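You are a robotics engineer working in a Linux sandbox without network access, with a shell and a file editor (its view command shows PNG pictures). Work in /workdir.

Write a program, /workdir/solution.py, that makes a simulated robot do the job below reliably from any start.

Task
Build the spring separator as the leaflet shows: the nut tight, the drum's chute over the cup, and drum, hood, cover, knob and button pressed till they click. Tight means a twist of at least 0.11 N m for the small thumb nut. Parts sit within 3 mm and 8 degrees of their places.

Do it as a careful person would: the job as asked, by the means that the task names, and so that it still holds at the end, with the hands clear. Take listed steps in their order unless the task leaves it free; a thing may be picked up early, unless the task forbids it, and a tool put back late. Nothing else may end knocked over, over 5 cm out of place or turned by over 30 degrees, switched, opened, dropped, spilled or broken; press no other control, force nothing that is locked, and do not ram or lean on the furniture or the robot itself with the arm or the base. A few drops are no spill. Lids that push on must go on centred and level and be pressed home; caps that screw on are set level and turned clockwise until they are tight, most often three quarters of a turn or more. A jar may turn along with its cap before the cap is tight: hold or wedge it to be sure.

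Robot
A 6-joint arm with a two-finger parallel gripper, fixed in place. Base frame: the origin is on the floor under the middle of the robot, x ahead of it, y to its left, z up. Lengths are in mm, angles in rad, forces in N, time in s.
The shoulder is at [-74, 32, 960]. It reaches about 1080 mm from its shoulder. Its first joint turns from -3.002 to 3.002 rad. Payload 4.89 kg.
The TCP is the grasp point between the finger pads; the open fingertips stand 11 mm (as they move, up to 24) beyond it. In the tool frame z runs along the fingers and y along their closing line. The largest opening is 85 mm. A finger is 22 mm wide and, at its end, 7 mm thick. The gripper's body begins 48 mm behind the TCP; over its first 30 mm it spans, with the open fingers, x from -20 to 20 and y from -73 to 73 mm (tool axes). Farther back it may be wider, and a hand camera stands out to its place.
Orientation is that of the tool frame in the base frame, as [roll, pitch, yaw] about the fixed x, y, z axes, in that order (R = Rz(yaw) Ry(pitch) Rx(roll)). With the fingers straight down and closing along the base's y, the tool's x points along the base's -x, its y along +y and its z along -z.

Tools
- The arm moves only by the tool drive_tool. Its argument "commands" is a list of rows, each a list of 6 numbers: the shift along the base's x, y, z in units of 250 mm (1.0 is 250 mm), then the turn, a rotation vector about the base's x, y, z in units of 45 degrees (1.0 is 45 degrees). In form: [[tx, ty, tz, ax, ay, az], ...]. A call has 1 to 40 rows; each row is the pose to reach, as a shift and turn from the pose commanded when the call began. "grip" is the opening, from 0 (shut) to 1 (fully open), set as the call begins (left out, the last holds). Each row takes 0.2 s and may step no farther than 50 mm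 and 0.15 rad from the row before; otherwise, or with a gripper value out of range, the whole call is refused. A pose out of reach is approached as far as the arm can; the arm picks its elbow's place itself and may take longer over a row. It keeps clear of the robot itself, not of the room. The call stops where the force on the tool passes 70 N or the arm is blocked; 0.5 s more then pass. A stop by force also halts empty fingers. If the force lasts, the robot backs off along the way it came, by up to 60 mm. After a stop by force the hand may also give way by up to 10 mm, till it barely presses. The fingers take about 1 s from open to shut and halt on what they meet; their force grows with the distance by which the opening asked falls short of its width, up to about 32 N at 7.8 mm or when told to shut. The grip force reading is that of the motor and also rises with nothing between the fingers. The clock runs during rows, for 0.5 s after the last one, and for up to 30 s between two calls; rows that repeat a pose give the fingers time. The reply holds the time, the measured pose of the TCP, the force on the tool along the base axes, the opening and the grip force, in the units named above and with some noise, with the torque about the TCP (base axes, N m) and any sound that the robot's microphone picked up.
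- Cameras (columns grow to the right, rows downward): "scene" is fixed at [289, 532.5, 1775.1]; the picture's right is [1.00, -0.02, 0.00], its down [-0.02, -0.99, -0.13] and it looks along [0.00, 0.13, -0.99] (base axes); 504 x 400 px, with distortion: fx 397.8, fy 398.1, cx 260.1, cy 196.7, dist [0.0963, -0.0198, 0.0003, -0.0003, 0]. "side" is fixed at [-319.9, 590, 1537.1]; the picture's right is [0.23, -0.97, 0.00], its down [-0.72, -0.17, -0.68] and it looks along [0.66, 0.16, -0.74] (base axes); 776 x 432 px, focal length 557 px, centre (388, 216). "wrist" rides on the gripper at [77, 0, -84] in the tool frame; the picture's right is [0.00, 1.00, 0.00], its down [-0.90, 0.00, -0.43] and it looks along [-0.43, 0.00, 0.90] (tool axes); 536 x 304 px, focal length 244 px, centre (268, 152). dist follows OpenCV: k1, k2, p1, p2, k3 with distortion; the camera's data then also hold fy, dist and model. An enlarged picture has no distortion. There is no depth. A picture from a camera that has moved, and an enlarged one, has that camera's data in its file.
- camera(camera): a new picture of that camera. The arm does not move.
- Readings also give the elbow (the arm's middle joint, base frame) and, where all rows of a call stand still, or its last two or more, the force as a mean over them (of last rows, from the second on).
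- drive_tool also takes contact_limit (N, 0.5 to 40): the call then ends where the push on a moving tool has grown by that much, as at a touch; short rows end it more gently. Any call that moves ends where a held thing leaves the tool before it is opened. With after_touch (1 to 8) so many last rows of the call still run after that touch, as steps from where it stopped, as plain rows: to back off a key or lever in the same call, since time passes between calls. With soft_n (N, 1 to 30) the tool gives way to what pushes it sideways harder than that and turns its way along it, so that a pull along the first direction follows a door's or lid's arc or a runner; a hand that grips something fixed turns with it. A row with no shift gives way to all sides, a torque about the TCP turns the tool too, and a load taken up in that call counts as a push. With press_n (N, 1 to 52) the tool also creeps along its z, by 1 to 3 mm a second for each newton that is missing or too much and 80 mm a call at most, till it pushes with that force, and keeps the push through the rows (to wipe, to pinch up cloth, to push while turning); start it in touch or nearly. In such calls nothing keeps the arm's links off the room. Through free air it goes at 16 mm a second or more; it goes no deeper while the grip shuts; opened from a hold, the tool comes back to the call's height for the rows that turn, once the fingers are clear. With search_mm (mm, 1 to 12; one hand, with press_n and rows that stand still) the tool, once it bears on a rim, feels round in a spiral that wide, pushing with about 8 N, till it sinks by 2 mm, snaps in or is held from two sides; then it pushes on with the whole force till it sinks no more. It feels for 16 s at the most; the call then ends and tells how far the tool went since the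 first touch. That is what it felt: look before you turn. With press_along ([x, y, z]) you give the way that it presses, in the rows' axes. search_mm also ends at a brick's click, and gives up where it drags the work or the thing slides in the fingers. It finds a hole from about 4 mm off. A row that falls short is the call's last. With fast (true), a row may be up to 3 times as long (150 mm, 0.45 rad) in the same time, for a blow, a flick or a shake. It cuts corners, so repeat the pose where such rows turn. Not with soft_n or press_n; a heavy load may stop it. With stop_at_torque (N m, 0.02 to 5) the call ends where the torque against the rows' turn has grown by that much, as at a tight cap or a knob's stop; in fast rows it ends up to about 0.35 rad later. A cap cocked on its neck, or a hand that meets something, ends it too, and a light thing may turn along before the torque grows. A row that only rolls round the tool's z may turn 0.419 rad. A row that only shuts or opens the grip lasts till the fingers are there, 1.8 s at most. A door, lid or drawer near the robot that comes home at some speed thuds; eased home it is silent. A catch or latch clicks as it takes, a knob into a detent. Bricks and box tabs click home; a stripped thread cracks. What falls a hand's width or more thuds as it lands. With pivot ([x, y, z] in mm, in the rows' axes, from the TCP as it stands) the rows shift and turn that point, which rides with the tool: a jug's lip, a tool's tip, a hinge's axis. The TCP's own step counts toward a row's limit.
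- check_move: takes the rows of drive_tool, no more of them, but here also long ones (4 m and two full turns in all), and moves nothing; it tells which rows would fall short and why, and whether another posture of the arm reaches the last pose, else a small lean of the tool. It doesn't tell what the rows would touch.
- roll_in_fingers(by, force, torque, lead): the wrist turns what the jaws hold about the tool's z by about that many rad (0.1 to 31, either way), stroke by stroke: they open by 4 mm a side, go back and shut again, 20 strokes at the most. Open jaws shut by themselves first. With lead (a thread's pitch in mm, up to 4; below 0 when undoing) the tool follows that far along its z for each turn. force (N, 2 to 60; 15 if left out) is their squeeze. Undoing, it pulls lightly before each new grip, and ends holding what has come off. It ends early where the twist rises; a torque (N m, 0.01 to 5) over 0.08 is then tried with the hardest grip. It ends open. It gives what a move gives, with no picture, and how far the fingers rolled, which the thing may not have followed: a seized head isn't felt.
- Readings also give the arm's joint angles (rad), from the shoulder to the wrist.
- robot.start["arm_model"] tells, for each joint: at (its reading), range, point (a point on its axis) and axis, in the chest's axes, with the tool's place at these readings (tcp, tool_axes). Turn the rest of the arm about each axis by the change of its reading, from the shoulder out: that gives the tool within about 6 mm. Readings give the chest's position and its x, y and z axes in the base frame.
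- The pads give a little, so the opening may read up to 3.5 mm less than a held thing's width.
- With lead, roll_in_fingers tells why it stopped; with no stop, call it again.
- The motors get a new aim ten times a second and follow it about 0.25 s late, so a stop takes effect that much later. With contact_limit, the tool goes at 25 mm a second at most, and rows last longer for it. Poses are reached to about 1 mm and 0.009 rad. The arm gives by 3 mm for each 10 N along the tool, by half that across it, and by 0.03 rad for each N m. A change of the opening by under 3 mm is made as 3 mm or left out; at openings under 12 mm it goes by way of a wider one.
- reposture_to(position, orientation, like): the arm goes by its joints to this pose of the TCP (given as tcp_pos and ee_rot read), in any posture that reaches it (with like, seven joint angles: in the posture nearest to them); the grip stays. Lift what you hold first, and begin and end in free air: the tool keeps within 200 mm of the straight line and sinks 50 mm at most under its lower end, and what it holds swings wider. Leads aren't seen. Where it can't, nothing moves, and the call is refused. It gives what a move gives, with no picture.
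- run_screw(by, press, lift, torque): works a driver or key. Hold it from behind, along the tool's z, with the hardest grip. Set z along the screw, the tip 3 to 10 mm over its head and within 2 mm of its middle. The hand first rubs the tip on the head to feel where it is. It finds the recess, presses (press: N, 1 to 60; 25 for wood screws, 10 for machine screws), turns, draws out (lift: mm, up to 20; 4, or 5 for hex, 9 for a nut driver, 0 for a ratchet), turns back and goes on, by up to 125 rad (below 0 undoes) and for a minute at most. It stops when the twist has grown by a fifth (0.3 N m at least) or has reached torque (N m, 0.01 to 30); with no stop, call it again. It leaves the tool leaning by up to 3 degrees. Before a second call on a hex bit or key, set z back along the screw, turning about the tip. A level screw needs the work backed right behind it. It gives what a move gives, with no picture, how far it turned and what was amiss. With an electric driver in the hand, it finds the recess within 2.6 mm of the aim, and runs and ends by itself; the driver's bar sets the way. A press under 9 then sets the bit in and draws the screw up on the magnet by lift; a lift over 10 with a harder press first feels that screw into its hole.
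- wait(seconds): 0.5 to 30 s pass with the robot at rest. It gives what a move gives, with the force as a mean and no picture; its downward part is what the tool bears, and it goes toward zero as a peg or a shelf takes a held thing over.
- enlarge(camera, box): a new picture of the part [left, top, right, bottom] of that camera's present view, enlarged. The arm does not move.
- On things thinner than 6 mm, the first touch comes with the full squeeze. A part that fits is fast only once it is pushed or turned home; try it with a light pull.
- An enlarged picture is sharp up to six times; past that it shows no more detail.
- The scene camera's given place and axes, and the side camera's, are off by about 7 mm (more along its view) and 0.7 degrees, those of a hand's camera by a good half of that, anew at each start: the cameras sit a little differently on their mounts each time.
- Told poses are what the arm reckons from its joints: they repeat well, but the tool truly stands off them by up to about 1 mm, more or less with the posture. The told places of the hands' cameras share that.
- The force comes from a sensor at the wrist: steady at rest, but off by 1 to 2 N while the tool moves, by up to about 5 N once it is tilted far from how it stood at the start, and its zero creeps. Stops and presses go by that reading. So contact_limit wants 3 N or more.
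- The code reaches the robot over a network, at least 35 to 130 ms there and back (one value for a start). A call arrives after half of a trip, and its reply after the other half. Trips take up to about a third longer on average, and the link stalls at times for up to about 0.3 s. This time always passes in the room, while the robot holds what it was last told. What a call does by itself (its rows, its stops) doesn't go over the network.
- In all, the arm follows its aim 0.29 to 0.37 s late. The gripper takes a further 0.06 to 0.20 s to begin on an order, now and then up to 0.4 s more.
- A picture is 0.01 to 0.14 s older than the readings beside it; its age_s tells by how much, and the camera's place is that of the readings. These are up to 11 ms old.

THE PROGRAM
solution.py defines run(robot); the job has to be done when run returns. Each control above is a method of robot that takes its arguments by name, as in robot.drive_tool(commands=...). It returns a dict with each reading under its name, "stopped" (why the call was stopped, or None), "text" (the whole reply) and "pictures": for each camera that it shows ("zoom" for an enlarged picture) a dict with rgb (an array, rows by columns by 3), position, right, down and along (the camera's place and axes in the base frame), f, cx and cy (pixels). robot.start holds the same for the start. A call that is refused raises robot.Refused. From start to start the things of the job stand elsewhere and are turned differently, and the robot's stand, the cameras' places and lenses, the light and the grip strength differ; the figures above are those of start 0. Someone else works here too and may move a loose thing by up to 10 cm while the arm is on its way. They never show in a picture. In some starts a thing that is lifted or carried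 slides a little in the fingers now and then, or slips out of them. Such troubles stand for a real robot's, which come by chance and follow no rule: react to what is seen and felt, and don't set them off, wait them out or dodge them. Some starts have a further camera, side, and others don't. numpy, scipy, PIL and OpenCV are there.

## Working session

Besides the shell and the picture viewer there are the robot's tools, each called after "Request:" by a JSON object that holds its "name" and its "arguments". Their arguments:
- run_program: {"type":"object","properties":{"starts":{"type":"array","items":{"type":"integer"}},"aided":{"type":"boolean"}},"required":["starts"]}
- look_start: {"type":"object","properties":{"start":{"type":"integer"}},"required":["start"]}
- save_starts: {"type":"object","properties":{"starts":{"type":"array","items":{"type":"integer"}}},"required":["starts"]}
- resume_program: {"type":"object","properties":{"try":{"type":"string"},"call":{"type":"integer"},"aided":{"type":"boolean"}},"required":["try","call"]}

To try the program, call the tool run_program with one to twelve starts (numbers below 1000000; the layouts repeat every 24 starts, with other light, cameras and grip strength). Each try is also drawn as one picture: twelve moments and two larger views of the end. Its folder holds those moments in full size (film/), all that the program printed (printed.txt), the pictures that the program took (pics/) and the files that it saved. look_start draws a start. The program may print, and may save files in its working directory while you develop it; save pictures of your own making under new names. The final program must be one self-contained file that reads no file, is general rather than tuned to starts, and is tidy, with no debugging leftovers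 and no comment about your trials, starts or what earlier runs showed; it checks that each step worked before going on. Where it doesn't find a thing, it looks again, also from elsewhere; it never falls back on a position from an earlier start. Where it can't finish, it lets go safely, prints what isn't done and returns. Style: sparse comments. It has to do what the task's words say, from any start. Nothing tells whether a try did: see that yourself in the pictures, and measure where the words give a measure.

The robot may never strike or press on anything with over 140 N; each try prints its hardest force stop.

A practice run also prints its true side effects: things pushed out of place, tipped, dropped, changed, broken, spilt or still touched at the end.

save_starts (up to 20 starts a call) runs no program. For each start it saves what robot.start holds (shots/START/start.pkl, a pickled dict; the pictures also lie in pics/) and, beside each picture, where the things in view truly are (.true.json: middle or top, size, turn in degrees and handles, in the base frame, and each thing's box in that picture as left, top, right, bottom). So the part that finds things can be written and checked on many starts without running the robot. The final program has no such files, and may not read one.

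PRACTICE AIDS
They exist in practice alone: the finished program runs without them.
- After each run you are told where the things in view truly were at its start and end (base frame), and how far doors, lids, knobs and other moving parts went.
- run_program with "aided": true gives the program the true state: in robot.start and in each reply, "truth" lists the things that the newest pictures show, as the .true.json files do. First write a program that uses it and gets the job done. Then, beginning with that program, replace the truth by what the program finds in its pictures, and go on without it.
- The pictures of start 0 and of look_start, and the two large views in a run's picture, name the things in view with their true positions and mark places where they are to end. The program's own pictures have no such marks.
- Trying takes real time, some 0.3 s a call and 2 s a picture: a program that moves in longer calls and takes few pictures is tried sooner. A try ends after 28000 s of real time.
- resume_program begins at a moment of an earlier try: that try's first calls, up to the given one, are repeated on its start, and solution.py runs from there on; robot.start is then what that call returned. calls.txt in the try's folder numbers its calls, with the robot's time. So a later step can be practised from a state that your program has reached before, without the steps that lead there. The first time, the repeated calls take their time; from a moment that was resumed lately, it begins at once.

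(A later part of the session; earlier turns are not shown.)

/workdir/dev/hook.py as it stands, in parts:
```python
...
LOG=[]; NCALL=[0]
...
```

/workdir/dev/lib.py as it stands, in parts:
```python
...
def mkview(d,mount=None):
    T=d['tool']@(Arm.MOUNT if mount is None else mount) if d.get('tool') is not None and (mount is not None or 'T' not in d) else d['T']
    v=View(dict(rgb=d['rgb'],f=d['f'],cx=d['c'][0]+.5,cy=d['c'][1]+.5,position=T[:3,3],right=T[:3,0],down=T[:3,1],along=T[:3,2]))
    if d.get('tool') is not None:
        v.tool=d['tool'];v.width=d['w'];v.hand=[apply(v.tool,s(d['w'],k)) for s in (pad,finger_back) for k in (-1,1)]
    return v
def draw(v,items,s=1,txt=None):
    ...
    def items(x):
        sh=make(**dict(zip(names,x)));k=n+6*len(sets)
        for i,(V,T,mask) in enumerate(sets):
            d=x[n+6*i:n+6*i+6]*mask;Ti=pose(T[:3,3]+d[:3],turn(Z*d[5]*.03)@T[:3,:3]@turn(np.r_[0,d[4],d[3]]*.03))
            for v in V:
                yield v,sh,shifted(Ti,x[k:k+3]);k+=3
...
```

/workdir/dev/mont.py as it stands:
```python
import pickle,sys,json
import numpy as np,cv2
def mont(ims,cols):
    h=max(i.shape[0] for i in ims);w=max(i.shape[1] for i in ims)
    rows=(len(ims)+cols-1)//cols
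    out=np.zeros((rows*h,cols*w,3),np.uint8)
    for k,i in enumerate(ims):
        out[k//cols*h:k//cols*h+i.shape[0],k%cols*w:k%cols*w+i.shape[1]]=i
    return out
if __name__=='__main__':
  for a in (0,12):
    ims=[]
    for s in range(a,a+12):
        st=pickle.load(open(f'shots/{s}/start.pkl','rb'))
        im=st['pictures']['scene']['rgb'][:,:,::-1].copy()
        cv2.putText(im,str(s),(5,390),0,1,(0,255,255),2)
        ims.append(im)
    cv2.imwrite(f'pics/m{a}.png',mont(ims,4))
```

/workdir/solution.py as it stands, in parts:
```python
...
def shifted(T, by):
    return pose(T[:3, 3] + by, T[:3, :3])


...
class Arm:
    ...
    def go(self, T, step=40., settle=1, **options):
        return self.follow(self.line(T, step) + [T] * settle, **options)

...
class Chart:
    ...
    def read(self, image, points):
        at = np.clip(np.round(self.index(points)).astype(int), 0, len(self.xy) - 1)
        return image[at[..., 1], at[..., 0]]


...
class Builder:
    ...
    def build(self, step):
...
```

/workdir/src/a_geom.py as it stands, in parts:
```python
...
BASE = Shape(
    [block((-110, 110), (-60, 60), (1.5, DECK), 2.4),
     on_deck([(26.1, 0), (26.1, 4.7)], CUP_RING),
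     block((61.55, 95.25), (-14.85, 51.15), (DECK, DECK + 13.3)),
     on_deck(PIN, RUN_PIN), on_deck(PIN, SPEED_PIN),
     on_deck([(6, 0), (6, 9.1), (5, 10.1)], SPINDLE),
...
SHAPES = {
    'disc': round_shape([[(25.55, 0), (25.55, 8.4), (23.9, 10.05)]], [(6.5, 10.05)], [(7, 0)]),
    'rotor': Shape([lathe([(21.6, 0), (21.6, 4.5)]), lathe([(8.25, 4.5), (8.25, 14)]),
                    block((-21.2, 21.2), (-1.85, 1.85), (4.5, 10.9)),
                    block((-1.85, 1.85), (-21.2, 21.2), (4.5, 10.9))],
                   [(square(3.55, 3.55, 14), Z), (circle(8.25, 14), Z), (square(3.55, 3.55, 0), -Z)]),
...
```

Request:
{"name": "run_program", "arguments": {"starts": [0], "aided": true}}

```text
start 0: the program ran to its end; ended at 52 s after 33 calls; force stops 0; side effects: none; picture: runs/010_start0/film.png
truly, at the start (base frame, mm): separator base middle [305.0, 745.0, 779.0], turned 0.0 degrees; floor disc middle [178.0, 612.0, 745.0], turned -18.0 degrees; rotor middle [274.0, 613.0, 747.0], turned -82.0 degrees; catch cup middle [392.0, 584.0, 758.0], turned -103.0 degrees; baffle ring middle [140.0, 734.0, 749.0], turned -178.0 degrees; hopper middle [211.0, 864.0, 758.0], turned -46.0 degrees; battery middle [509.0, 765.0, 765.0], turned -135.0 degrees; battery middle [513.0, 655.0, 765.0], turned 78.0 degrees; small thumb nut middle [460.0, 755.0, 747.0], turned 171.0 degrees; separator drum middle [74.0, 822.0, 765.0], turned -179.0 degrees; drum hood middle [87.0, 612.0, 750.0], turned 87.0 degrees; battery cover middle [487.0, 872.0, 761.0], turned 46.0 degrees; speed knob middle [464.0, 648.0, 749.0], turned -137.0 degrees; run button middle [303.0, 891.0, 747.0], turned -19.0 degrees; triangle ring middle [-13.0, 612.0,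 745.0], turned 20.0 degrees; round ring middle [-68.0, 680.0, 745.0], turned 0.0 degrees
truly, at the end (base frame, mm): separator base middle [305.0, 745.0, 779.0], turned 0.0 degrees; floor disc middle [243.0, 750.0, 787.0], turned -29.0 degrees; rotor middle [262.0, 564.0, 747.0], turned -84.0 degrees; catch cup middle [392.0, 584.0, 758.0], turned -103.0 degrees; baffle ring middle [140.0, 734.0, 749.0], turned -178.0 degrees; hopper middle [211.0, 864.0, 758.0], turned -46.0 degrees; battery middle [509.0, 765.0, 765.0], turned -135.0 degrees; battery middle [513.0, 655.0, 765.0], turned 78.0 degrees; small thumb nut middle [460.0, 755.0, 747.0], turned 171.0 degrees; separator drum middle [74.0, 822.0, 765.0], turned -179.0 degrees; drum hood middle [87.0, 612.0, 750.0], turned 87.0 degrees; battery cover middle [487.0, 872.0, 761.0], turned 46.0 degrees; speed knob middle [464.0, 648.0, 749.0], turned -137.0 degrees; run button middle [303.0, 891.0, 747.0], turned -19.0 degrees; triangle ring middle [-13.0, 612.0, 745.0], turned 20.0 degrees; wedge cord lock middle [-12.0, 750.0, 746.0], turned -25.0 degrees
e t=29 8 {} [253.5, 753.0, 870.2] F [0.4, -0.5, -0.1] M [0.05, 0.04, 0.0] w 50.0 31.6
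  @18 check_hold disc support 0.99 [253.72 753.02 845.58] yaw -159.8 tilt 0.4
hold disc shift [ 0.4  -0.12 -0.02] turn [ 0.1   0.49 -0.  ]
  @19 check_base base support 0.93 [305.73 743.91 738.09] yaw -0.1 tilt 0.0
  #21 drive t=31 1 {} [242.5, 748.8, 849.6] F [0.4, 0.1, 0.2] M [-0.02, 0.05, 0.02] w 50.0 31.3
  #22 drive t=32 3 {} [242.7, 749.1, 842.6] F [0.2, 0.2, 0.1] M [-0.03, 0.03, 0.02] w 50.0 31.8
  #23 drive t=36 15 {'contact_limit': 5} [242.4, 748.8, 804.8] F [0.2, 0.1, 1.4] M [0.03, 0.06, 0.0] w 50.0 31.4 stopped in row 15: the force on the tool changed by as much as was asked; the commanded pose now lies on the row's line, as far along as the tool got
SHORT disc 0.65 [-0.73 -0.25  0.65]
  #24 drive t=37 1 {'grip': 0.68} [242.4, 748.8, 804.8] F [-0.1, -0.2, 0.9] M [0.04, 0.02, 0.0] w 58.0 0.0
  #25 drive t=38 2 {} [242.6, 749.1, 832.8] F [0.0, 0.1, -0.3] M [-0.01, 0.0, -0.02] w 58.0 0.1
BUILT disc [-0.67 -0.36  0.65]
next_move ('rotor', 'home', 4.8, 43, 'lean', 0, 0, 'q6', array([-0.68, -0.41]), array([243.57, 749.11])) cpu 0.2
  #26 drive t=42 14 {'grip': 1.0} [272.0, 628.5, 842.3] F [0.2, 0.0, 0.6] M [-0.01, 0.04, 0.02] w 85.1 0.1
  @27 inspect rotor support 0.99 [273.65 611.56 741.19] yaw -81.9 tilt 0.0
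next_move ('rotor', 'home', 4.8, 43, 'lean', 0, 0, 'q6', array([-0.68, -0.41]), array([243.57, 749.11])) cpu 0.1
  #28 drive t=44 2 {'grip': 0.68} [274.2, 611.4, 807.3] F [0.1, 0.1, 0.3] M [-0.02, 0.01, 0.02] w 58.0 0.1
  #29 drive t=45 3 {} [274.1, 611.7, 792.6] F [0.2, 0.2, 0.5] M [-0.05, 0.0, 0.01] w 58.0 0.0
  #30 drive t=47 5 {'contact_limit': 7} [274.1, 611.6, 766.0] F [0.0, -0.1, 0.9] M [0.0, 0.0, -0.01] w 58.0 0.1
  #31 drive t=49 1 {'grip': 0.0} [274.2, 611.6, 766.0] F [0.0, 0.3, 0.8] M [-0.07, 0.02, -0.01] w 0.0 25.0
  #32 drive t=50 1 {'grip': 0.68} [274.2, 611.6, 766.0] F [0.1, 0.3, 0.6] M [-0.06, 0.03, -0.01] w 58.0 0.0
  #33 drive t=52 2 {} [274.3, 611.7, 792.7] F [0.1, 0.3, -0.3] M [-0.05, 0.03, -0.01] w 58.0 0.1
Traceback (most recent call last):
  File "solution.py", line 1217, in run
    b.build(step);print('BUILT',step.name,b.room.built[step.name][:3,3]-step.home[:3,3])
    ~~~~~~~^^^^^^
  File "solution.py", line 1114, in build
    self.pick(step, grasp, start)
    ~~~~~~~~~^^^^^^^^^^^^^^^^^^^^
  File "solution.py", line 1016, in pick
    raise Trouble('the fingers missed the %s' % step.name)
<run_path>.Trouble: the fingers missed the rotor
```

```bash
cd /workdir && python - <<'E'
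s=open('dev/e4.py').read()
s=s.replace("""            b.build(step);print('BUILT',step.name,b.room.built[step.name][:3,3]-step.home[:3,3])
""","""            if step.name in SKIP:
                b.room.built[step.name]=step.home;b.room.loose.pop(step.name,None);continue
            for k in range(3):
                try:
                    b.build(step);break
                except Trouble as e:
                    print('TROUBLE',e)
                    if b.held: raise
                    b.room.loose.pop(step.name,None);b.arm.go(shifted(b.arm.aim,Z*60))
            print('BUILT',step.name,b.room.built[step.name][:3,3]-step.home[:3,3])
""")
s+="SKIP=()\n"
open('dev/e4.py','w').write(s)
E
cat src/*.py dev/hook.py dev/aided.py dev/e4.py > solution.py && python -c "import solution"
```

```text
(no output)
```

Request:
{"name": "run_program", "arguments": {"starts": [0], "aided": true}}

```text
start 0: the program ran to its end; ended at 635 s after 300 calls; force stops 0; side effects: none; picture: runs/011_start0/film.png
truly, at the start (base frame, mm): separator base middle [305.0, 745.0, 779.0], turned 0.0 degrees; floor disc middle [178.0, 612.0, 745.0], turned -18.0 degrees; rotor middle [274.0, 613.0, 747.0], turned -82.0 degrees; catch cup middle [392.0, 584.0, 758.0], turned -103.0 degrees; baffle ring middle [140.0, 734.0, 749.0], turned -178.0 degrees; hopper middle [211.0, 864.0, 758.0], turned -46.0 degrees; battery middle [509.0, 765.0, 765.0], turned -135.0 degrees; battery middle [513.0, 655.0, 765.0], turned 78.0 degrees; small thumb nut middle [460.0, 755.0, 747.0], turned 171.0 degrees; separator drum middle [74.0, 822.0, 765.0], turned -179.0 degrees; drum hood middle [87.0, 612.0, 750.0], turned 87.0 degrees; battery cover middle [487.0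, 872.0, 761.0], turned 46.0 degrees; speed knob middle [464.0, 648.0, 749.0], turned -137.0 degrees; run button middle [303.0, 891.0, 747.0], turned -19.0 degrees; triangle ring middle [-13.0, 612.0, 745.0], turned 20.0 degrees; round ring middle [-68.0, 680.0, 745.0], turned 0.0 degrees
truly, at the end (base frame, mm): separator base middle [306.0, 746.0, 779.0], turned 2.0 degrees; floor disc middle [244.0, 750.0, 787.0], turned -27.0 degrees; rotor middle [244.0, 749.0, 799.0], turned -89.0 degrees; catch cup middle [311.0, 751.0, 800.0], turned -158.0 degrees; baffle ring middle [243.0, 750.0, 855.0], turned -126.0 degrees; hopper middle [244.0, 750.0, 884.0], turned -33.0 degrees; battery middle [382.0, 782.0, 807.0], turned -131.0 degrees; battery middle [377.0, 727.0, 807.0], turned -163.0 degrees; small thumb nut middle [244.0, 750.0, 814.0], turned 79.0 degrees; separator drum middle [255.0, 750.0, 818.0], turned 2.0 degrees; drum hood middle [244.0, 750.0, 868.0], turned 158.0 degrees; battery cover middle [377.0, 775.0, 836.0], turned -2.0 degrees; speed knob middle [388.0, 694.0, 793.0], turned -175.0 degrees; run button middle [335.0, 704.0, 790.0], turned 21.0 degrees; wedge cord lock middle [-12.0, 750.0, 746.0], turned -25.0 degrees; separator leaflet middle [219.0, 1057.0, 873.0], turned -7.0 degrees
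 0.78} [245.1, 747.9, 882.3] F [0.6, 0.1, 0.5] M [-0.07, 0.1, 0.03] w 66.4 0.0
  #283 drive t=595 2 {} [245.0, 746.7, 897.3] F [0.7, 0.4, -0.1] M [-0.07, 0.09, 0.01] w 66.8 0.1
BUILT hood [-0.12 -0.44  0.73]
next_move ('hopper', 'home', 1.6, 50, 'lean', 0, 0, 'q6', array([ 0.13, -0.09]), array([244.41, 749.03])) cpu 0.1
  #284 drive t=599 15 {'grip': 1.0} [217.3, 877.5, 869.0] F [0.7, 0.2, 0.9] M [-0.06, 0.09, 0.04] w 85.1 0.0
  @285 inspect hopper support 0.99 [211.45 863.62 738.79] yaw -46.0 tilt 0.0
next_move ('hopper', 'home', 1.6, 50, 'lean', 0, 0, 'q6', array([ 0.13, -0.09]), array([244.41, 749.03])) cpu 0.1
  #286 drive t=601 3 {'grip': 0.76} [211.9, 863.6, 826.7] F [0.7, 0.6, 1.3] M [-0.13, 0.12, 0.02] w 65.2 0.0
  #287 drive t=602 3 {} [211.9, 863.9, 812.0] F [0.9, 0.3, 0.7] M [-0.08, 0.13, 0.03] w 65.2 0.0
  #288 drive t=604 5 {'contact_limit': 7} [211.8, 863.9, 783.9] F [0.7, 0.6, 0.7] M [-0.1, 0.1, 0.0] w 65.2 0.1
  #289 drive t=606 1 {'grip': 0.0} [211.8, 863.9, 784.1] F [0.9, 0.7, 0.8] M [-0.13, 0.13, 0.01] w 49.1 30.8
  #290 drive t=607 1 {} [211.8, 863.7, 803.8] F [0.7, 0.3, 0.1] M [-0.07, 0.11, 0.02] w 49.1 31.0
  #291 drive t=610 7 {} [248.7, 761.1, 948.9] F [0.9, 0.3, 0.2] M [-0.08, 0.16, 0.01] w 49.1 31.2
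  @292 check_hold hopper support 0.96 [248.42 760.76 903.42] yaw -108.1 tilt 0.2
hold hopper shift [-0.09 -0.33  0.15] turn [ 0.24  0.04 -0.  ]
  @293 check_base base support 0.91 [306.42 744.99 738.38] yaw 1.6 tilt 0.0
  @294 check_base hood support 1.00 [244.16 748.76 855.51] yaw -38.5 tilt 0.3
  #295 drive t=611 1 {} [244.3, 749.7, 930.4] F [0.5, 0.6, 1.0] M [-0.11, 0.07, 0.03] w 49.1 31.3
  #296 drive t=612 3 {} [244.4, 749.7, 922.9] F [0.5, 0.4, 0.7] M [-0.06, 0.1, 0.02] w 49.1 31.1
  #297 drive t=614 7 {'contact_limit': 5} [244.5, 750.0, 909.8] F [0.6, 0.3, 1.3] M [-0.05, 0.08, 0.03] w 49.1 31.1 stopped in row 7: the force on the tool changed by as much as was asked; the commanded pose now lies on the row's line, as far along as the tool got
SHORT hopper 1.46 [0.12 0.53 1.46]
  #298 drive t=632 2 {'press_n': 8, 'search_mm': 4, 'press_along': [0.0, 0.0, -1.0]} [245.0, 749.3, 909.3] F [-0.8, -0.4, 8.5] M [-0.21, 0.06, 0.01] w 48.4 29.6 the tool went since the first touch: [0.4, -0.7, -0.4]
SHORT 0.96
  #299 drive t=633 1 {'grip': 0.67} [245.0, 749.2, 909.5] F [0.4, 0.0, 0.1] M [-0.03, 0.05, 0.01] w 57.6 0.1
  #300 drive t=634 2 {} [244.8, 748.9, 938.6] F [0.4, 0.4, 0.0] M [-0.07, 0.05, 0.0] w 57.6 0.0
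BUILT hopper [0.4  0.34 1.46]
```

View /workdir/runs/011_start0/film.png

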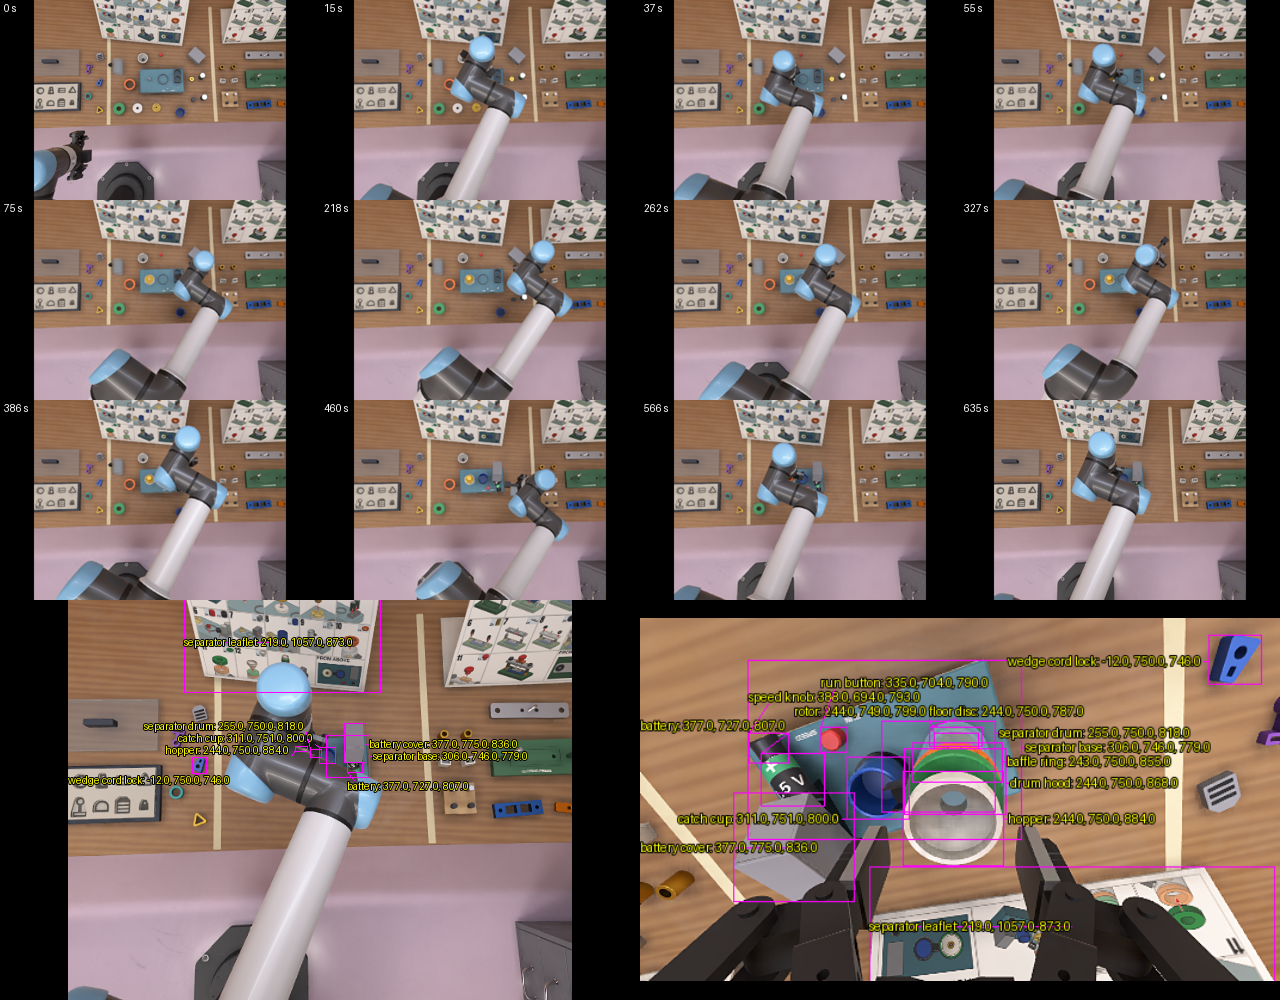

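```bash
cd /workdir && cat > dev/sh.sh <<'E'
#!/bin/bash
# compact view of a printed log
sed -e 's/the force on the tool changed by as much as was asked; the commanded pose now lies on the row.s line, as far along as the tool got/TOUCH/' -e 's/ M \[[^]]*\]//' -e "s/'press_along': \[0.0, 0.0, -1.0\]//" -e 's/array//g' -e "s/contact_limit/cl/" -e 's/ drive / /' -e 's/ {}//' "$1"
E
chmod +x dev/sh.sh; dev/sh.sh runs/011_start0/printed.txt | grep -E -v '^  #[0-9]+ t=[0-9]+ [0-9]+ (\[|\{.grip.: [0-9.]+\})[^a-z]*w [0-9. ]*$' | sed -n 1,175p | cut -c1-330
```

```text
  @3 calibrate base support 0.96 [305.22 744.   738.11] yaw -0.0 tilt 0.0
  @5 calibrate base support 0.96 [305.22 744.   738.11] yaw -0.0 tilt 0.0
  @8 calibrate base support 0.92 [305.22 744.   738.11] yaw -0.0 tilt 0.0
mount [ 74.33   3.26 -89.69] [305.22 744.   738.11]
next_move ('disc', 'home', 0.6, 51, 'lean', 0, 0, 'q6', ([0.61, 0.81]), ([243.23, 749.04])) cpu 0.1
  @11 inspect disc support 1.00 [178.3  611.4  738.12] yaw -18.0 tilt 0.0
next_move ('disc', 'home', 0.6, 51, 'lean', 0, 0, 'q6', ([0.6 , 0.81]), ([243.23, 749.04])) cpu 0.1
  #14 t=24 4 {'cl': 7} [178.1, 611.0, 762.0] F [0.2, 0.0, 0.8] w 66.4 0.0
  @18 check_hold disc support 1.00 [254.12 753.05 845.71] yaw -160.1 tilt 0.4
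hold disc shift [ 0.21 -0.12 -0.15] turn [ 0.05  0.47 -0.  ]
  @19 check_base base support 0.87 [305.79 744.01 738.06] yaw -0.1 tilt 0.0
  #23 t=36 15 {'cl': 5} [243.3, 748.8, 804.1] F [0.1, 0.1, 1.6] w 50.0 31.4 stopped in row 15: TOUCH
SHORT disc 0.65 [ 0.09 -0.29  0.65]
BUILT disc [ 0.13 -0.35  0.65]
next_move ('rotor', 'home', 4.6, 43, 'lean', 0, 0, 'q6', ([-0.68, -0.41]), ([243.58, 749.13])) cpu 0.2
  @27 inspect rotor support 0.98 [273.8  611.3  741.08] yaw -82.0 tilt 0.0
next_move ('rotor', 'home', 4.6, 43, 'lean', 0, 0, 'q6', ([-0.68, -0.41]), ([243.58, 749.13])) cpu 0.2
  #30 t=47 5 {'cl': 7} [273.9, 611.9, 765.9] F [0.1, 0.3, 0.9] w 58.0 0.1
  @34 check_hold rotor support 0.96 [243.39 761.59 843.88] yaw -89.8 tilt 1.2
hold rotor shift [-0.52 -0.08  1.62] turn [ 0.16 -1.03 -0.18]
  @35 check_base base support 0.98 [305.59 743.96 738.54] yaw -0.0 tilt 0.0
  #39 t=58 12 {'cl': 5} [243.5, 749.4, 818.3] F [0.0, -0.3, 0.8] w 42.8 31.9 stopped in row 12: TOUCH
SHORT rotor 1.28 [-0.07 -0.26  1.28]
  #40 t=64 2 {'press_n': 8, 'search_mm': 4, } [243.3, 747.5, 817.9] F [0.3, 0.3, 0.9] w 42.8 31.3 the tool went since the first touch: [-0.2, -2.0, -0.1] stopped in row 2: it sank and bears again, or is held from two sides; the commanded pose is now the measured one
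SHORT 0.88
BUILT rotor [-0.24 -1.71  0.88]
next_move ('nut', 'home', 2.9, 22.6, 'lean', 0, 0, 'q6', ([0.73, 0.46]), ([243.53, 749.12])) cpu 0.1
  @44 inspect nut support 0.91 [459.85 754.37 738.79] yaw 171.0 tilt 0.0
next_move ('nut', 'home', 2.9, 22.6, 'lean', 0, 0, 'q6', ([0.73, 0.46]), ([243.53, 749.12])) cpu 0.1
  #47 t=75 5 {'cl': 7} [459.6, 754.4, 766.6] F [0.4, 0.2, 0.7] w 38.0 0.1
  @51 check_hold nut support 0.99 [253.12 757.88 845.68] yaw -140.0 tilt 0.3
hold nut shift [-0.56 -0.15  0.35] turn [ 0.18 -0.05 -0.  ]
  @52 check_base base support 0.99 [305.44 743.83 738.37] yaw 0.2 tilt 0.0
  #56 t=84 7 {'cl': 5} [242.6, 748.0, 838.9] F [0.1, -0.4, 0.7] w 21.2 32.1 stopped in row 5: TOUCH
SHORT nut 6.66 [-0.26 -0.17  6.66]
  #57 roll_ t=146 0 {'by': 31.0, 'force': 15.0, 'torque': 0.16, 'lead': 1.0} [243.0, 748.6, 835.7] F [0.1, -0.2, 0.4] w 32.4 0.2 fingers rolled: 17.802 strokes: 7
SHORT 3.46 ['chest axes: [[1.0, 0.0, 0.0], [0.0, 1.0, 0.0], [0.0, 0.0, 1.0]]', 'fingers rolled: 17.802', 'strokes: 7']
  #58 roll_ t=206 0 {'by': 31.0, 'force': 15.0, 'torque': 0.16, 'lead': 1.0} [243.1, 748.9, 833.2] F [0.4, -0.1, 0.3] w 32.4 0.1 fingers rolled: 15.708 strokes: 6
SHORT 0.96 ['chest axes: [[1.0, 0.0, 0.0], [0.0, 1.0, 0.0], [0.0, 0.0, 1.0]]', 'fingers rolled: 15.708', 'strokes: 6']
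BUILT nut [-0.36 -0.7   0.96]
next_move ('rear battery', 'home', 1.7, 26, 'lean', 0, 0, 'q6', ([-0.6 , -0.56]), ([383.81, 778.55])) cpu 0.2
  @63 inspect battery support 0.98 [509.7  763.98 738.9 ] yaw -135.0 tilt 0.0
next_move ('rear battery', 'home', 1.7, 26, 'lean', 0, 0, 'q6', ([-0.6 , -0.56]), ([383.81, 778.55])) cpu 0.2
  #66 t=221 6 {'cl': 7} [509.6, 763.8, 787.4] F [0.2, -0.1, 0.9] w 40.3 0.1
  @70 check_hold battery support 0.98 [383.91 790.67 823.65] yaw -89.6 tilt 0.3
hold rear battery shift [ 0.1  -0.22  0.33] turn [0.02 0.23 0.  ]
  @71 check_base base support 0.95 [304.86 743.79 738.13] yaw 0.2 tilt 0.0
  #75 t=230 7 {'cl': 5} [383.1, 778.3, 829.7] F [-0.2, -0.8, 4.1] w 25.6 31.5
SHORT rear battery 0.98 [-0.03  0.1   0.98]
BUILT rear battery [-0.11 -0.09  0.97]
next_move ('front battery', 'home', 1.4, 26, 'lean', 0, 0, 'q6', ([ 0.66, -0.58]), ([383.26, 745.87])) cpu 0.2
  @79 inspect battery support 0.78 [512.73 654.25 739.52] yaw 78.0 tilt 0.0
next_move ('front battery', 'home', 1.5, 26, 'lean', 0, 0, 'q6', ([ 0.66, -0.58]), ([383.26, 745.87])) cpu 0.2
  #82 t=243 6 {'cl': 7} [512.7, 654.4, 788.4] F [0.2, 0.4, 1.1] w 40.9 0.1
  @86 check_hold battery support 0.79 [382.83 757.15 830.05] yaw -89.9 tilt 0.7
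  @86 check_hold battery support 0.86 [383.06 758.22 831.73] yaw -89.9 tilt 4.4
hold front battery shift [ 0.12  0.08 -3.33] turn [-0.15 -4.18  0.02]
  @87 check_base base support 0.94 [304.74 743.95 738.35] yaw 0.2 tilt 0.0
  #91 t=254 7 {'cl': 5} [383.9, 747.0, 837.0] F [1.1, -5.1, 1.8] w 25.6 32.2 stopped in row 4: TOUCH
SHORT front battery 11.51 [ 0.79 -2.5  11.51]
  #92 t=262 2 {'press_n': 8, 'search_mm': 4, } [383.6, 738.2, 830.6] F [-0.2, -1.4, 0.8] w 25.6 32.0 the tool went since the first touch: [0.0, -8.7, -6.3] stopped in row 2: it sank and bears again, or is held from two sides; the commanded pose is now the measured one
SHORT 5.11
BUILT front battery [  0.13 -10.99   5.09]
next_move ('button', 'home', 2.8, 17, 'lean', 8, 8, 'q6', ([ 0.28, -0.58]), ([333.05, 701.05])) cpu 0.2
  @96 inspect button support 0.98 [303.75 889.98 738.62] yaw -19.0 tilt 0.0
next_move ('button', 'home', 2.8, 17, 'lean', 8, 8, 'q6', ([ 0.28, -0.58]), ([333.05, 701.05])) cpu 0.1
  #99 t=272 5 {'cl': 7} [302.5, 888.9, 767.1] F [0.5, 0.1, 1.3] w 31.7 0.1
  @103 check_hold button support 0.97 [333.3  714.37 820.77] yaw -90.0 tilt 0.2
hold button shift [-0.63 -0.05  0.36] turn [-0.28  0.06  0.  ]
  @104 check_base base support 0.94 [305.33 745.07 738.23] yaw 0.6 tilt 0.0
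  #108 t=283 6 {'cl': 5} [334.3, 700.5, 810.7] F [0.5, 0.3, 2.4] w 16.7 31.6 stopped in row 6: TOUCH
SHORT button 2.01 [0.56 0.41 2.01]
  #109 t=284 4 {'press_n': 12, } [333.9, 700.0, 809.2] F [-2.0, -3.1, 12.1] w 16.7 31.8 heard: snap
SHORT 12 0.51
  #110 t=286 4 {'press_n': 20, } [333.9, 700.0, 809.1] F [-2.6, -4.2, 20.8] w 16.7 31.7
SHORT 20 0.41
  #111 t=287 4 {'press_n': 30, } [333.9, 700.8, 806.8] F [-3.9, -6.1, 28.1] w 16.7 31.8
SHORT 30 -1.89
BUILT button [ 0.07  0.89 -1.98]
next_move ('knob', 'home', 2.1, 22, 'lean', 8, 8, 'q6', ([-0.82, -0.64]), ([384.08, 703.81])) cpu 0.2
  @116 inspect knob support 0.94 [463.88 647.13 738.51] yaw -137.0 tilt 0.0
next_move ('knob', 'home', 2.1, 22, 'lean', 8, 8, 'q6', ([-0.82, -0.64]), ([384.08, 703.81])) cpu 0.2
  #119 t=299 5 {'cl': 7} [464.2, 645.1, 767.6] F [0.4, -0.1, 1.4] w 37.6 0.0
  @123 check_hold knob support 0.98 [384.12 716.45 821.44] yaw -89.1 tilt 0.3
hold knob shift [-0.16 -0.08  0.1 ] turn [0.06 0.08 0.  ]
  @124 check_base base support 0.98 [304.98 745.21 738.42] yaw 0.6 tilt 0.0
  #128 t=308 6 {'cl': 5} [385.9, 698.3, 818.0] F [0.4, -0.7, 1.3] w 21.6 32.3 stopped in row 4: TOUCH
SHORT knob 8.77 [ 2.12 -3.51  8.77]
  #129 t=310 4 {'press_n': 12, } [386.0, 697.8, 816.5] F [-0.5, -4.9, 10.2] w 21.6 31.9
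SHORT 12 7.27
  #130 t=312 4 {'press_n': 20, } [386.4, 697.3, 813.9] F [-1.6, -8.0, 16.1] w 21.6 32.3
SHORT 20 4.67
  #131 t=313 4 {'press_n': 30, } [388.1, 697.5, 808.2] F [-0.3, -7.8, 23.8] w 21.6 31.5
SHORT 30 -1.03
BUILT knob [ 4.21 -4.23 -2.33]
next_move ('cover', 'aside', 5.4, 74.0, 'lean', 24, 24, 'q6', ([-2.96,  0.94]), ([458.77, 691.76])) cpu 0.6
  @136 inspect cover support 0.79 [506.11 891.4  759.95] yaw -134.5 tilt 90.0
next_move ('cover', 'aside', 5.2, 74.0, 'lean', 24, 24, 'q6', ([-2.95,  0.95]), ([458.83, 691.99])) cpu 0.6
  #139 t=330 8 {'cl': 7} [484.0, 868.6, 765.3] F [-0.3, 0.2, 1.4] w 85.1 0.1
  @144 check_hold cover support 1.00 [459.48 692.25 792.92] yaw -5.3 tilt 88.8
hold cover shift [-0.43 -0.11  1.2 ] turn [ 0.02 -1.17 -0.  ]
  #146 t=345 6 {'cl': 3.5} [490.3, 684.4, 766.2] F [0.8, 1.0, 1.9] w 73.6 31.2 stopped in row 6: TOUCH
next_move ('cover', 'raise', 2.8, 74.0, 'lean', 38, 52, 'q6', ([ 0.82, -1.45]), ([484.97, 685.23])) cpu 0.5
  @150 inspect cover support 0.81 [459.71 692.79 759.33] yaw -14.5 tilt 90.0
next_move ('cover', 'raise', 2.8, 74.0, 'lean', 38, 52, 'q6', ([ 0.82, -1.45]), ([484.97, 685.23])) cpu 0.4
  #153 t=357 8 {'cl': 7} [492.8, 684.1, 764.4] F [0.9, 0.3, 1.3] w 85.1 0.1
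  @157 check_hold cover support 1.00 [485.36 685.16 772.83] yaw 120.0 tilt 2.1
hold cover shift [ 0.19 -0.08 -0.08] turn [ 0.   -1.83 -0.15]
  #159 t=368 6 {'cl': 3.5} [486.8, 681.7, 774.5] F [0.3, 1.0, 3.3] w 73.6 31.2 stopped in row 5: TOUCH
next_move ('cover', 'home', 1.2, 42, 'lean', 0, 0, 'q6', ([ 0.33, -0.57]), ([383.16, 764.27])) cpu 0.1
  @163 inspect cover support 1.00 [484.93 684.42 738.1 ] yaw 119.8 tilt 0.0
next_move ('cover', 'home', 1.2, 42, 'lean', 0, 0, 'q6', ([ 0.33, -0.57]), ([383.16, 764.27])) cpu 0.1
  #166 t=381 7 {'cl': 7} [484.9, 684.4, 787.4] F [0.9, -0.1, 0.9] w 57.2 0.1
  @170 check_hold cover support 0.98 [383.12 775.87 860.1 ] yaw -179.2 tilt 0.1
hold cover shift [ 0.15 -0.01 -0.77] turn [ 0.06 -0.08 -0.07]
  @171 check_base base support 0.93 [305.41 746.63 738.17] yaw 1.7 tilt 0.0
  #175 t=391 20 {'cl': 5} [382.8, 767.2, 877.2] F [0.2, 0.2, 1.0] w 41.6 31.5 stopped in row 4: TOUCH
SHORT cover 48.66 [-0.37 -0.11 48.66]
  #176 t=392 4 {'press_n': 12, } [381.5, 768.5, 874.8] F [-3.2, 2.0, 9.7] w 41.6 31.9
SHORT 12 46.26
  #177 t=394 4 {'press_n': 20, } [380.6, 769.1, 872.4] F [-6.2, 2.1, 16.6] w 41.6 31.5
SHORT 20 43.86
  #178 t=395 4 {'press_n': 30, } [379.1, 771.0, 865.1] F [-9.5, 7.7, 21.1] w 41.9 32.0
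SHORT 30 36.56
BUILT cover [-5.71  3.16 35.47]
next_move ('cup', 'home', 1.3, 44, 'lean', 0, 0, 'q6', ([-0.32,  0.87]), ([311.32, 751.95])) cpu 0.2
  @183 inspect cup support 1.00 [392.33 582.5  740.5 ] yaw -103.0 tilt 0.0
next_move ('cup', 'home', 1.3, 44, 'lean', 0, 0, 'q6', ([-0.32,  0.87]), ([311.32, 751.95])) cpu 0.2
  #186 t=408 6 {'cl': 7} [392.1, 582.9, 778.4] F [0.9, 0.0, 0.8] w 59.2 0.1
  @190 check_hold cup support 0.95 [322.96 754.98 814.21] yaw -168.2 tilt 1.5
hold cup shift [ 0.26 -0.14  0.42] turn [-0.32 -1.39 -0.  ]
  @191 check_base base support 1.00 [306.05 746.47 737.99] yaw 1.7 tilt 0.0
  #195 t=420 5 {'cl': 5} [312.8, 752.9, 821.0] F [0.9, 0.1, 1.4] w 44.5 31.4 stopped in row 5: TOUCH
SHORT cup 2.63 [-0.51  0.56  2.63]
  #196 t=437 2 {'press_n': 8, 'search_mm': 4, } [311.3, 749.8, 820.3] F [-1.0, 3.7, 8.4] w 44.5 30.9 the tool went since the first touch: [-1.3, -2.9, -0.6]
SHORT 1.93
BUILT cup [-1.52 -2.46  1.91]
next_move ('drum', 'aside', 3.9, 59.2, 'lean', 12, 12, 'q6', ([-0.2 ,  0.95]), ([450.32, 692.12])) cpu 0.4
  @200 inspect drum support 0.82 [ 86.03 785.57 767.82] yaw -179.4 tilt 90.0
next_move ('drum', 'aside', 4.0, 59.2, 'lean', 12, 12, 'q6', ([-0.19,  0.96]), ([450.36, 692.36])) cpu 0.3
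  #203 t=450 8 {'cl': 7} [86.2, 810.5, 774.1] F [0.6, -0.5, 0.4] w 74.0 0.1
  @207 check_hold drum support 0.85 [451.9  689.97 799.08] yaw 81.1 tilt 89.8
hold drum shift [-0.15 -0.19 -0.35] turn [ 0.04  0.03 -0.18]
  #209 t=461 6 {'cl': 3.5} [475.2, 686.5, 774.3] F [1.2, 0.4, 1.2] w 59.2 31.5 stopped in row 3: TOUCH
next_move ('drum', 'raise', 3.6, 59.2, 'lean', 38, 52, 'q6', ([ 0.75, -1.25]), ([485.98, 686.47])) cpu 0.1
  @213 inspect drum support 0.80 [449.33 690.42 767.54] yaw 80.8 tilt 90.0
next_move ('drum', 'raise', 3.6, 59.2, 'lean', 38, 52, 'q6', ([ 0.75, -1.25]), ([485.98, 686.47])) cpu 0.1
  #216 t=473 10 {'cl': 7} [480.8, 684.8, 775.7] F [1.3, 0.5, 1.2] w 74.0 0.1
  @220 check_hold drum support 0.87 [484.69 688.   773.33] yaw 179.8 tilt 0.9
hold drum shift [-1.36  0.43  1.06] turn [-0.01 -0.71  0.53]
  #222 t=484 6 {'cl': 3.5} [490.4, 677.0, 769.9] F [0.4, 0.6, 2.8] w 59.6 30.6 stopped in row 6: TOUCH
next_move ('drum', 'home', 0.9, 59.2, 'lean', 0, 0, 'q6', ([ 0.6 , -2.27]), ([243.85, 749.58])) cpu 0.2
  @226 inspect drum support 0.96 [487.98 682.36 737.39] yaw -179.9 tilt 0.0
next_move ('drum', 'home', 0.9, 59.2, 'lean', 0, 0, 'q6', ([ 0.59, -2.27]), ([243.85, 749.58])) cpu 0.2
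  #229 t=498 7 {'cl': 7} [487.7, 682.3, 804.0] F [0.7, 0.2, 1.0] w 74.3 0.1
  @234 check_hold drum support 0.92 [231.87 747.17 847.94] yaw 1.5 tilt 0.3
hold drum shift [-0.38 -0.3  -0.44] turn [ 0.18 -0.01  0.35]
  @235 check_base base support 1.00 [306.27 745.55 737.59] yaw 1.6 tilt 0.0
  @236 check_base disc support 1.00 [244.44 749.06 779.58] yaw -158.4 tilt 0.2
  #239 t=516 16 {'cl': 5} [244.8, 749.3, 848.3] F [0.3, -0.3, 1.6] w 58.9 31.1 stopped in row 16: TOUCH
SHORT drum 2.9 [-0.14 -0.31  2.9 ]
  #240 t=518 4 {'press_n': 12, } [244.6, 749.3, 847.8] F [-0.2, -1.9, 10.8] w 58.9 30.8
SHORT 12 2.4
  #241 t=519 4 {'press_n': 20, } [244.9, 749.5, 847.5] F [-0.8, -4.0, 20.2] w 58.9 31.3
SHORT 20 2.1
  #242 t=521 4 {'press_n': 30, } [245.2, 749.3, 842.3] F [-0.7, -4.3, 21.8] w 58.9 31.4 heard: snap
SHORT 30 -3.1
BUILT drum [ 0.63  0.63 -3.08]
next_move ('ring', 'home', 2.5, 59.1, 'lean', 0, 0, 'q6', ([ 0.72, -0.09]), ([244.16, 748.88])) cpu 0.2
  @248 inspect ring support 1.00 [140.55 733.31 738.24] yaw -178.0 tilt 0.0
next_move ('ring', 'home', 2.5, 59.1, 'lean', 0, 0, 'q6', ([ 0.89, -0.09]), ([244.16, 748.88])) cpu 0.2
  #251 t=537 4 {'cl': 7} [140.7, 733.7, 757.0] F [0.6, 0.3, 1.2] w 74.3 0.0
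  @255 check_hold ring support 1.00 [247.73 760.98 870.81] yaw -108.1 tilt 0.4
hold ring shift [ 0.11 -0.17  0.1 ] turn [ 0.08 -0.18  0.  ]
  @256 check_base base support 0.88 [306.48 745.35 738.51] yaw 1.5 tilt 0.0
```

```bash
cd /workdir && dev/sh.sh runs/011_start0/printed.txt | grep -E -v '^  #[0-9]+ t=[0-9]+ [0-9]+ (\[|\{.grip.: [0-9.]+\})[^a-z]*w [0-9. ]*$' | sed -n 176,197p | cut -c1-330
cat > dev/show.py <<'E'
exec(open('/workdir/dev/lib.py').read())
def rec_view(d):
    v=mkview(d);return v
def show(run,ns,cols=3,s=1,plain=False):
    L={d['n']:d for d in pickle.load(open(f'/workdir/runs/{run}/LOG.pkl','rb'))}
    ims=[]
    for n in ns:
        d=L[n];v=mkview(d)
        fits=sorted(d['fits'],key=lambda f:f[3])
        best={f[0]:f for f in fits}
        ims.append(draw(v,[] if plain else [(BASE if k=='base' else SHAPES[k],f[1],f[2]) for k,f in best.items() if k!='?'],s,f"{n} {d['who'][-1]}"))
    cv2.imwrite('/workdir/pics/v.png',mont(ims,cols))
if __name__=='__main__':
    a=sys.argv[2:];plain='p' in a;s=2 if 'x' in a else 1
    show(sys.argv[1],[int(n) for n in a if n.isdigit()],3 if s==1 else 2,s,plain)
E
python dev/show.py 011_start0 63 70 72 79 86 88 183 190 27
```

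```text
  @257 check_base drum support 0.53 [244.69 749.92 778.1 ] yaw 1.0 tilt 0.4
  #260 t=547 6 {'cl': 5} [243.8, 750.0, 872.5] F [0.9, -0.2, 2.6] w 58.9 31.9 stopped in row 3: TOUCH
SHORT ring 6.56 [-0.31  0.41  6.56]
  #261 t=565 2 {'press_n': 8, 'search_mm': 4, } [245.8, 747.4, 873.0] F [1.5, 3.1, 8.1] w 58.9 31.9 the tool went since the first touch: [2.2, -2.5, 0.4]
SHORT 7.06
BUILT ring [ 1.36 -1.49  7.88]
next_move ('hood', 'home', 4.3, 59.1, 'lean', 0, 0, 'q6', ([ 0.14, -1.32]), ([244.31, 748.72])) cpu 0.3
  @265 inspect hood support 0.99 [ 87.41 610.83 738.51] yaw 87.0 tilt 0.0
next_move ('hood', 'home', 4.3, 59.1, 'lean', 0, 0, 'q6', ([ 0.14, -1.32]), ([244.31, 748.72])) cpu 0.3
  #268 t=575 5 {'cl': 7} [86.7, 609.7, 764.1] F [0.5, 0.2, 1.2] w 74.3 0.0
  @272 check_hold hood support 1.00 [234.58 755.63 888.53] yaw -38.5 tilt 0.4
hold hood shift [-0.21 -0.13  0.43] turn [0.01 0.1  0.  ]
  @273 check_base base support 0.83 [306.48 745.68 738.17] yaw 1.5 tilt 0.0
  @274 check_base ring support 0.26 [245.08 747.67 851.64] yaw -106.0 tilt 0.6
  #277 t=586 6 {'cl': 5} [245.2, 747.9, 882.1] F [0.5, 1.3, 1.1] w 58.9 31.2 stopped in row 4: TOUCH
SHORT hood 2.04 [-0.36 -0.11  2.04]
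  #278 t=588 4 {'press_n': 12, } [245.2, 747.6, 881.9] F [0.1, 2.1, 11.8] w 58.9 31.5
SHORT 12 1.84
  #279 t=589 4 {'press_n': 20, } [245.2, 747.7, 881.8] F [-0.4, 0.7, 19.6] w 58.9 30.7
SHORT 20 1.74
  #280 t=591 4 {'press_n': 30, } [245.3, 747.5, 881.1] F [-1.3, -1.5, 28.3] w 58.9 30.9
SHORT 30 1.04
```

View /workdir/pics/v.png

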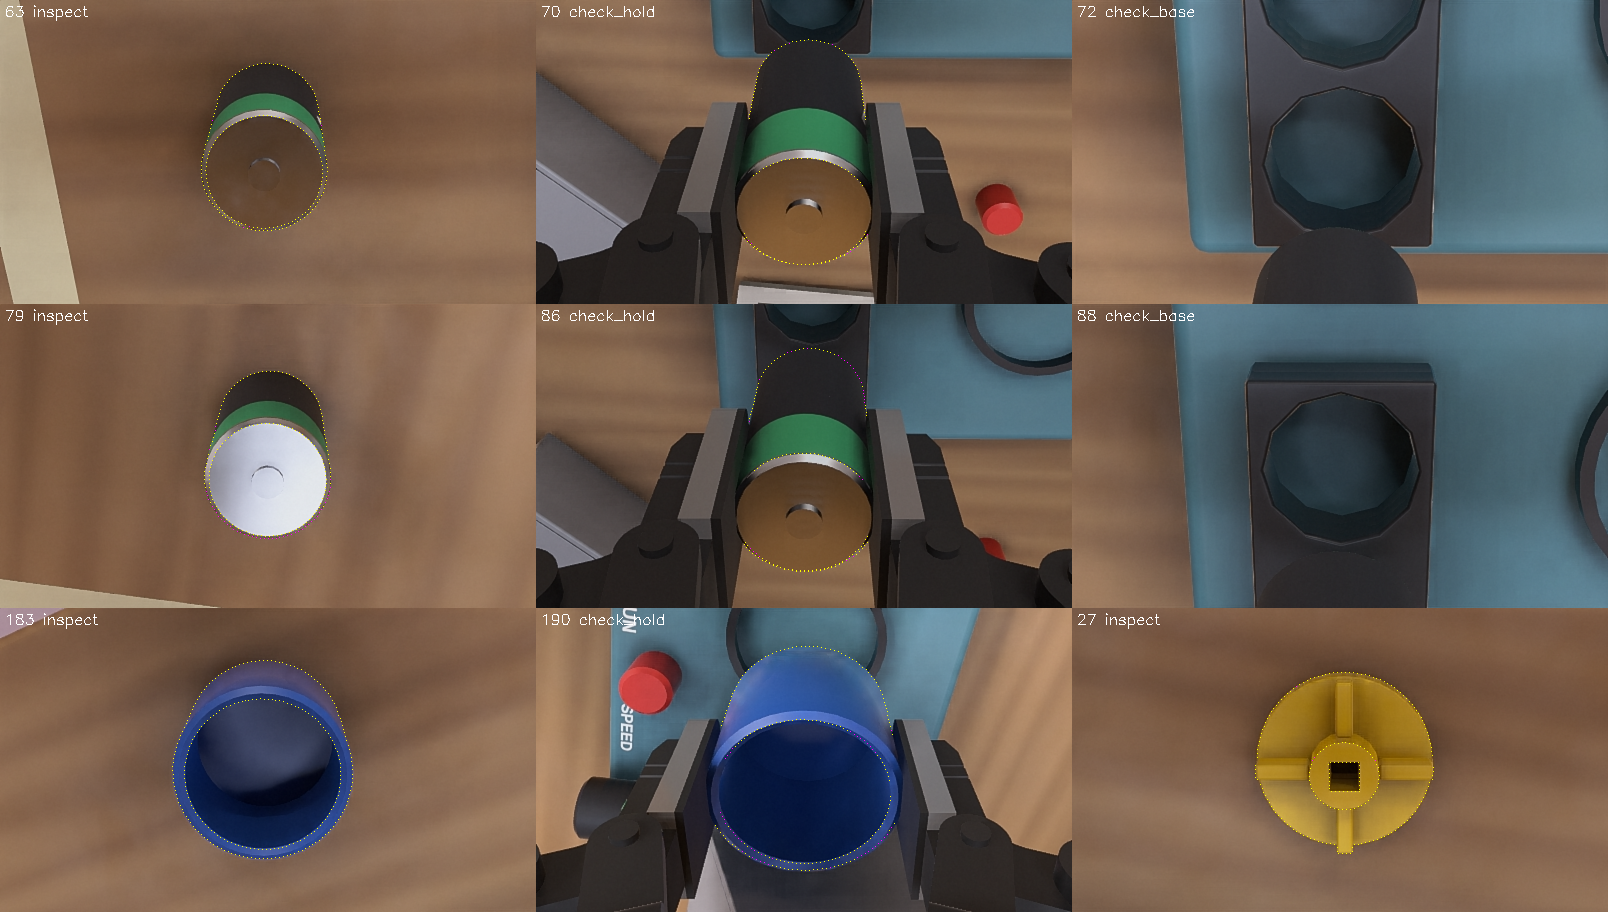

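```bash
cd /workdir && python dev/show.py 011_start0 236 255 257 272 274 294 x; dev/sh.sh runs/011_start0/printed.txt | grep -E '^  #(25[2-9]|26[0-4]) ' | cut -c1-200
```

```text
  #252 t=539 1 {'grip': 0.0} [140.5, 733.8, 758.7] F [0.4, 1.3, 4.3] w 58.9 31.6
  #253 t=540 1 [140.5, 733.9, 776.6] F [0.6, 0.3, 0.1] w 58.9 31.6
  #254 t=543 12 [247.7, 761.0, 891.4] F [0.8, 0.1, 0.8] w 58.9 31.7
  #258 t=545 1 [243.6, 749.9, 874.1] F [1.1, 0.4, 0.8] w 58.9 32.1
  #259 t=546 3 [243.5, 750.0, 872.2] F [-0.7, -1.6, 12.2] w 58.9 31.8
  #260 t=547 6 {'cl': 5} [243.8, 750.0, 872.5] F [0.9, -0.2, 2.6] w 58.9 31.9 stopped in row 3: TOUCH
  #261 t=565 2 {'press_n': 8, 'search_mm': 4, } [245.8, 747.4, 873.0] F [1.5, 3.1, 8.1] w 58.9 31.9 the tool went since the first touch: [2.2, -2.5, 0.4]
  #262 t=566 1 {'grip': 0.78} [245.7, 747.3, 873.0] F [0.6, 0.6, 0.6] w 66.4 0.1
  #263 t=567 2 [245.1, 746.1, 898.2] F [0.9, 0.3, 0.1] w 66.4 0.1
  #264 t=570 9 {'grip': 1.0} [92.4, 624.5, 849.6] F [0.4, 0.2, 0.5] w 85.1 0.1
```

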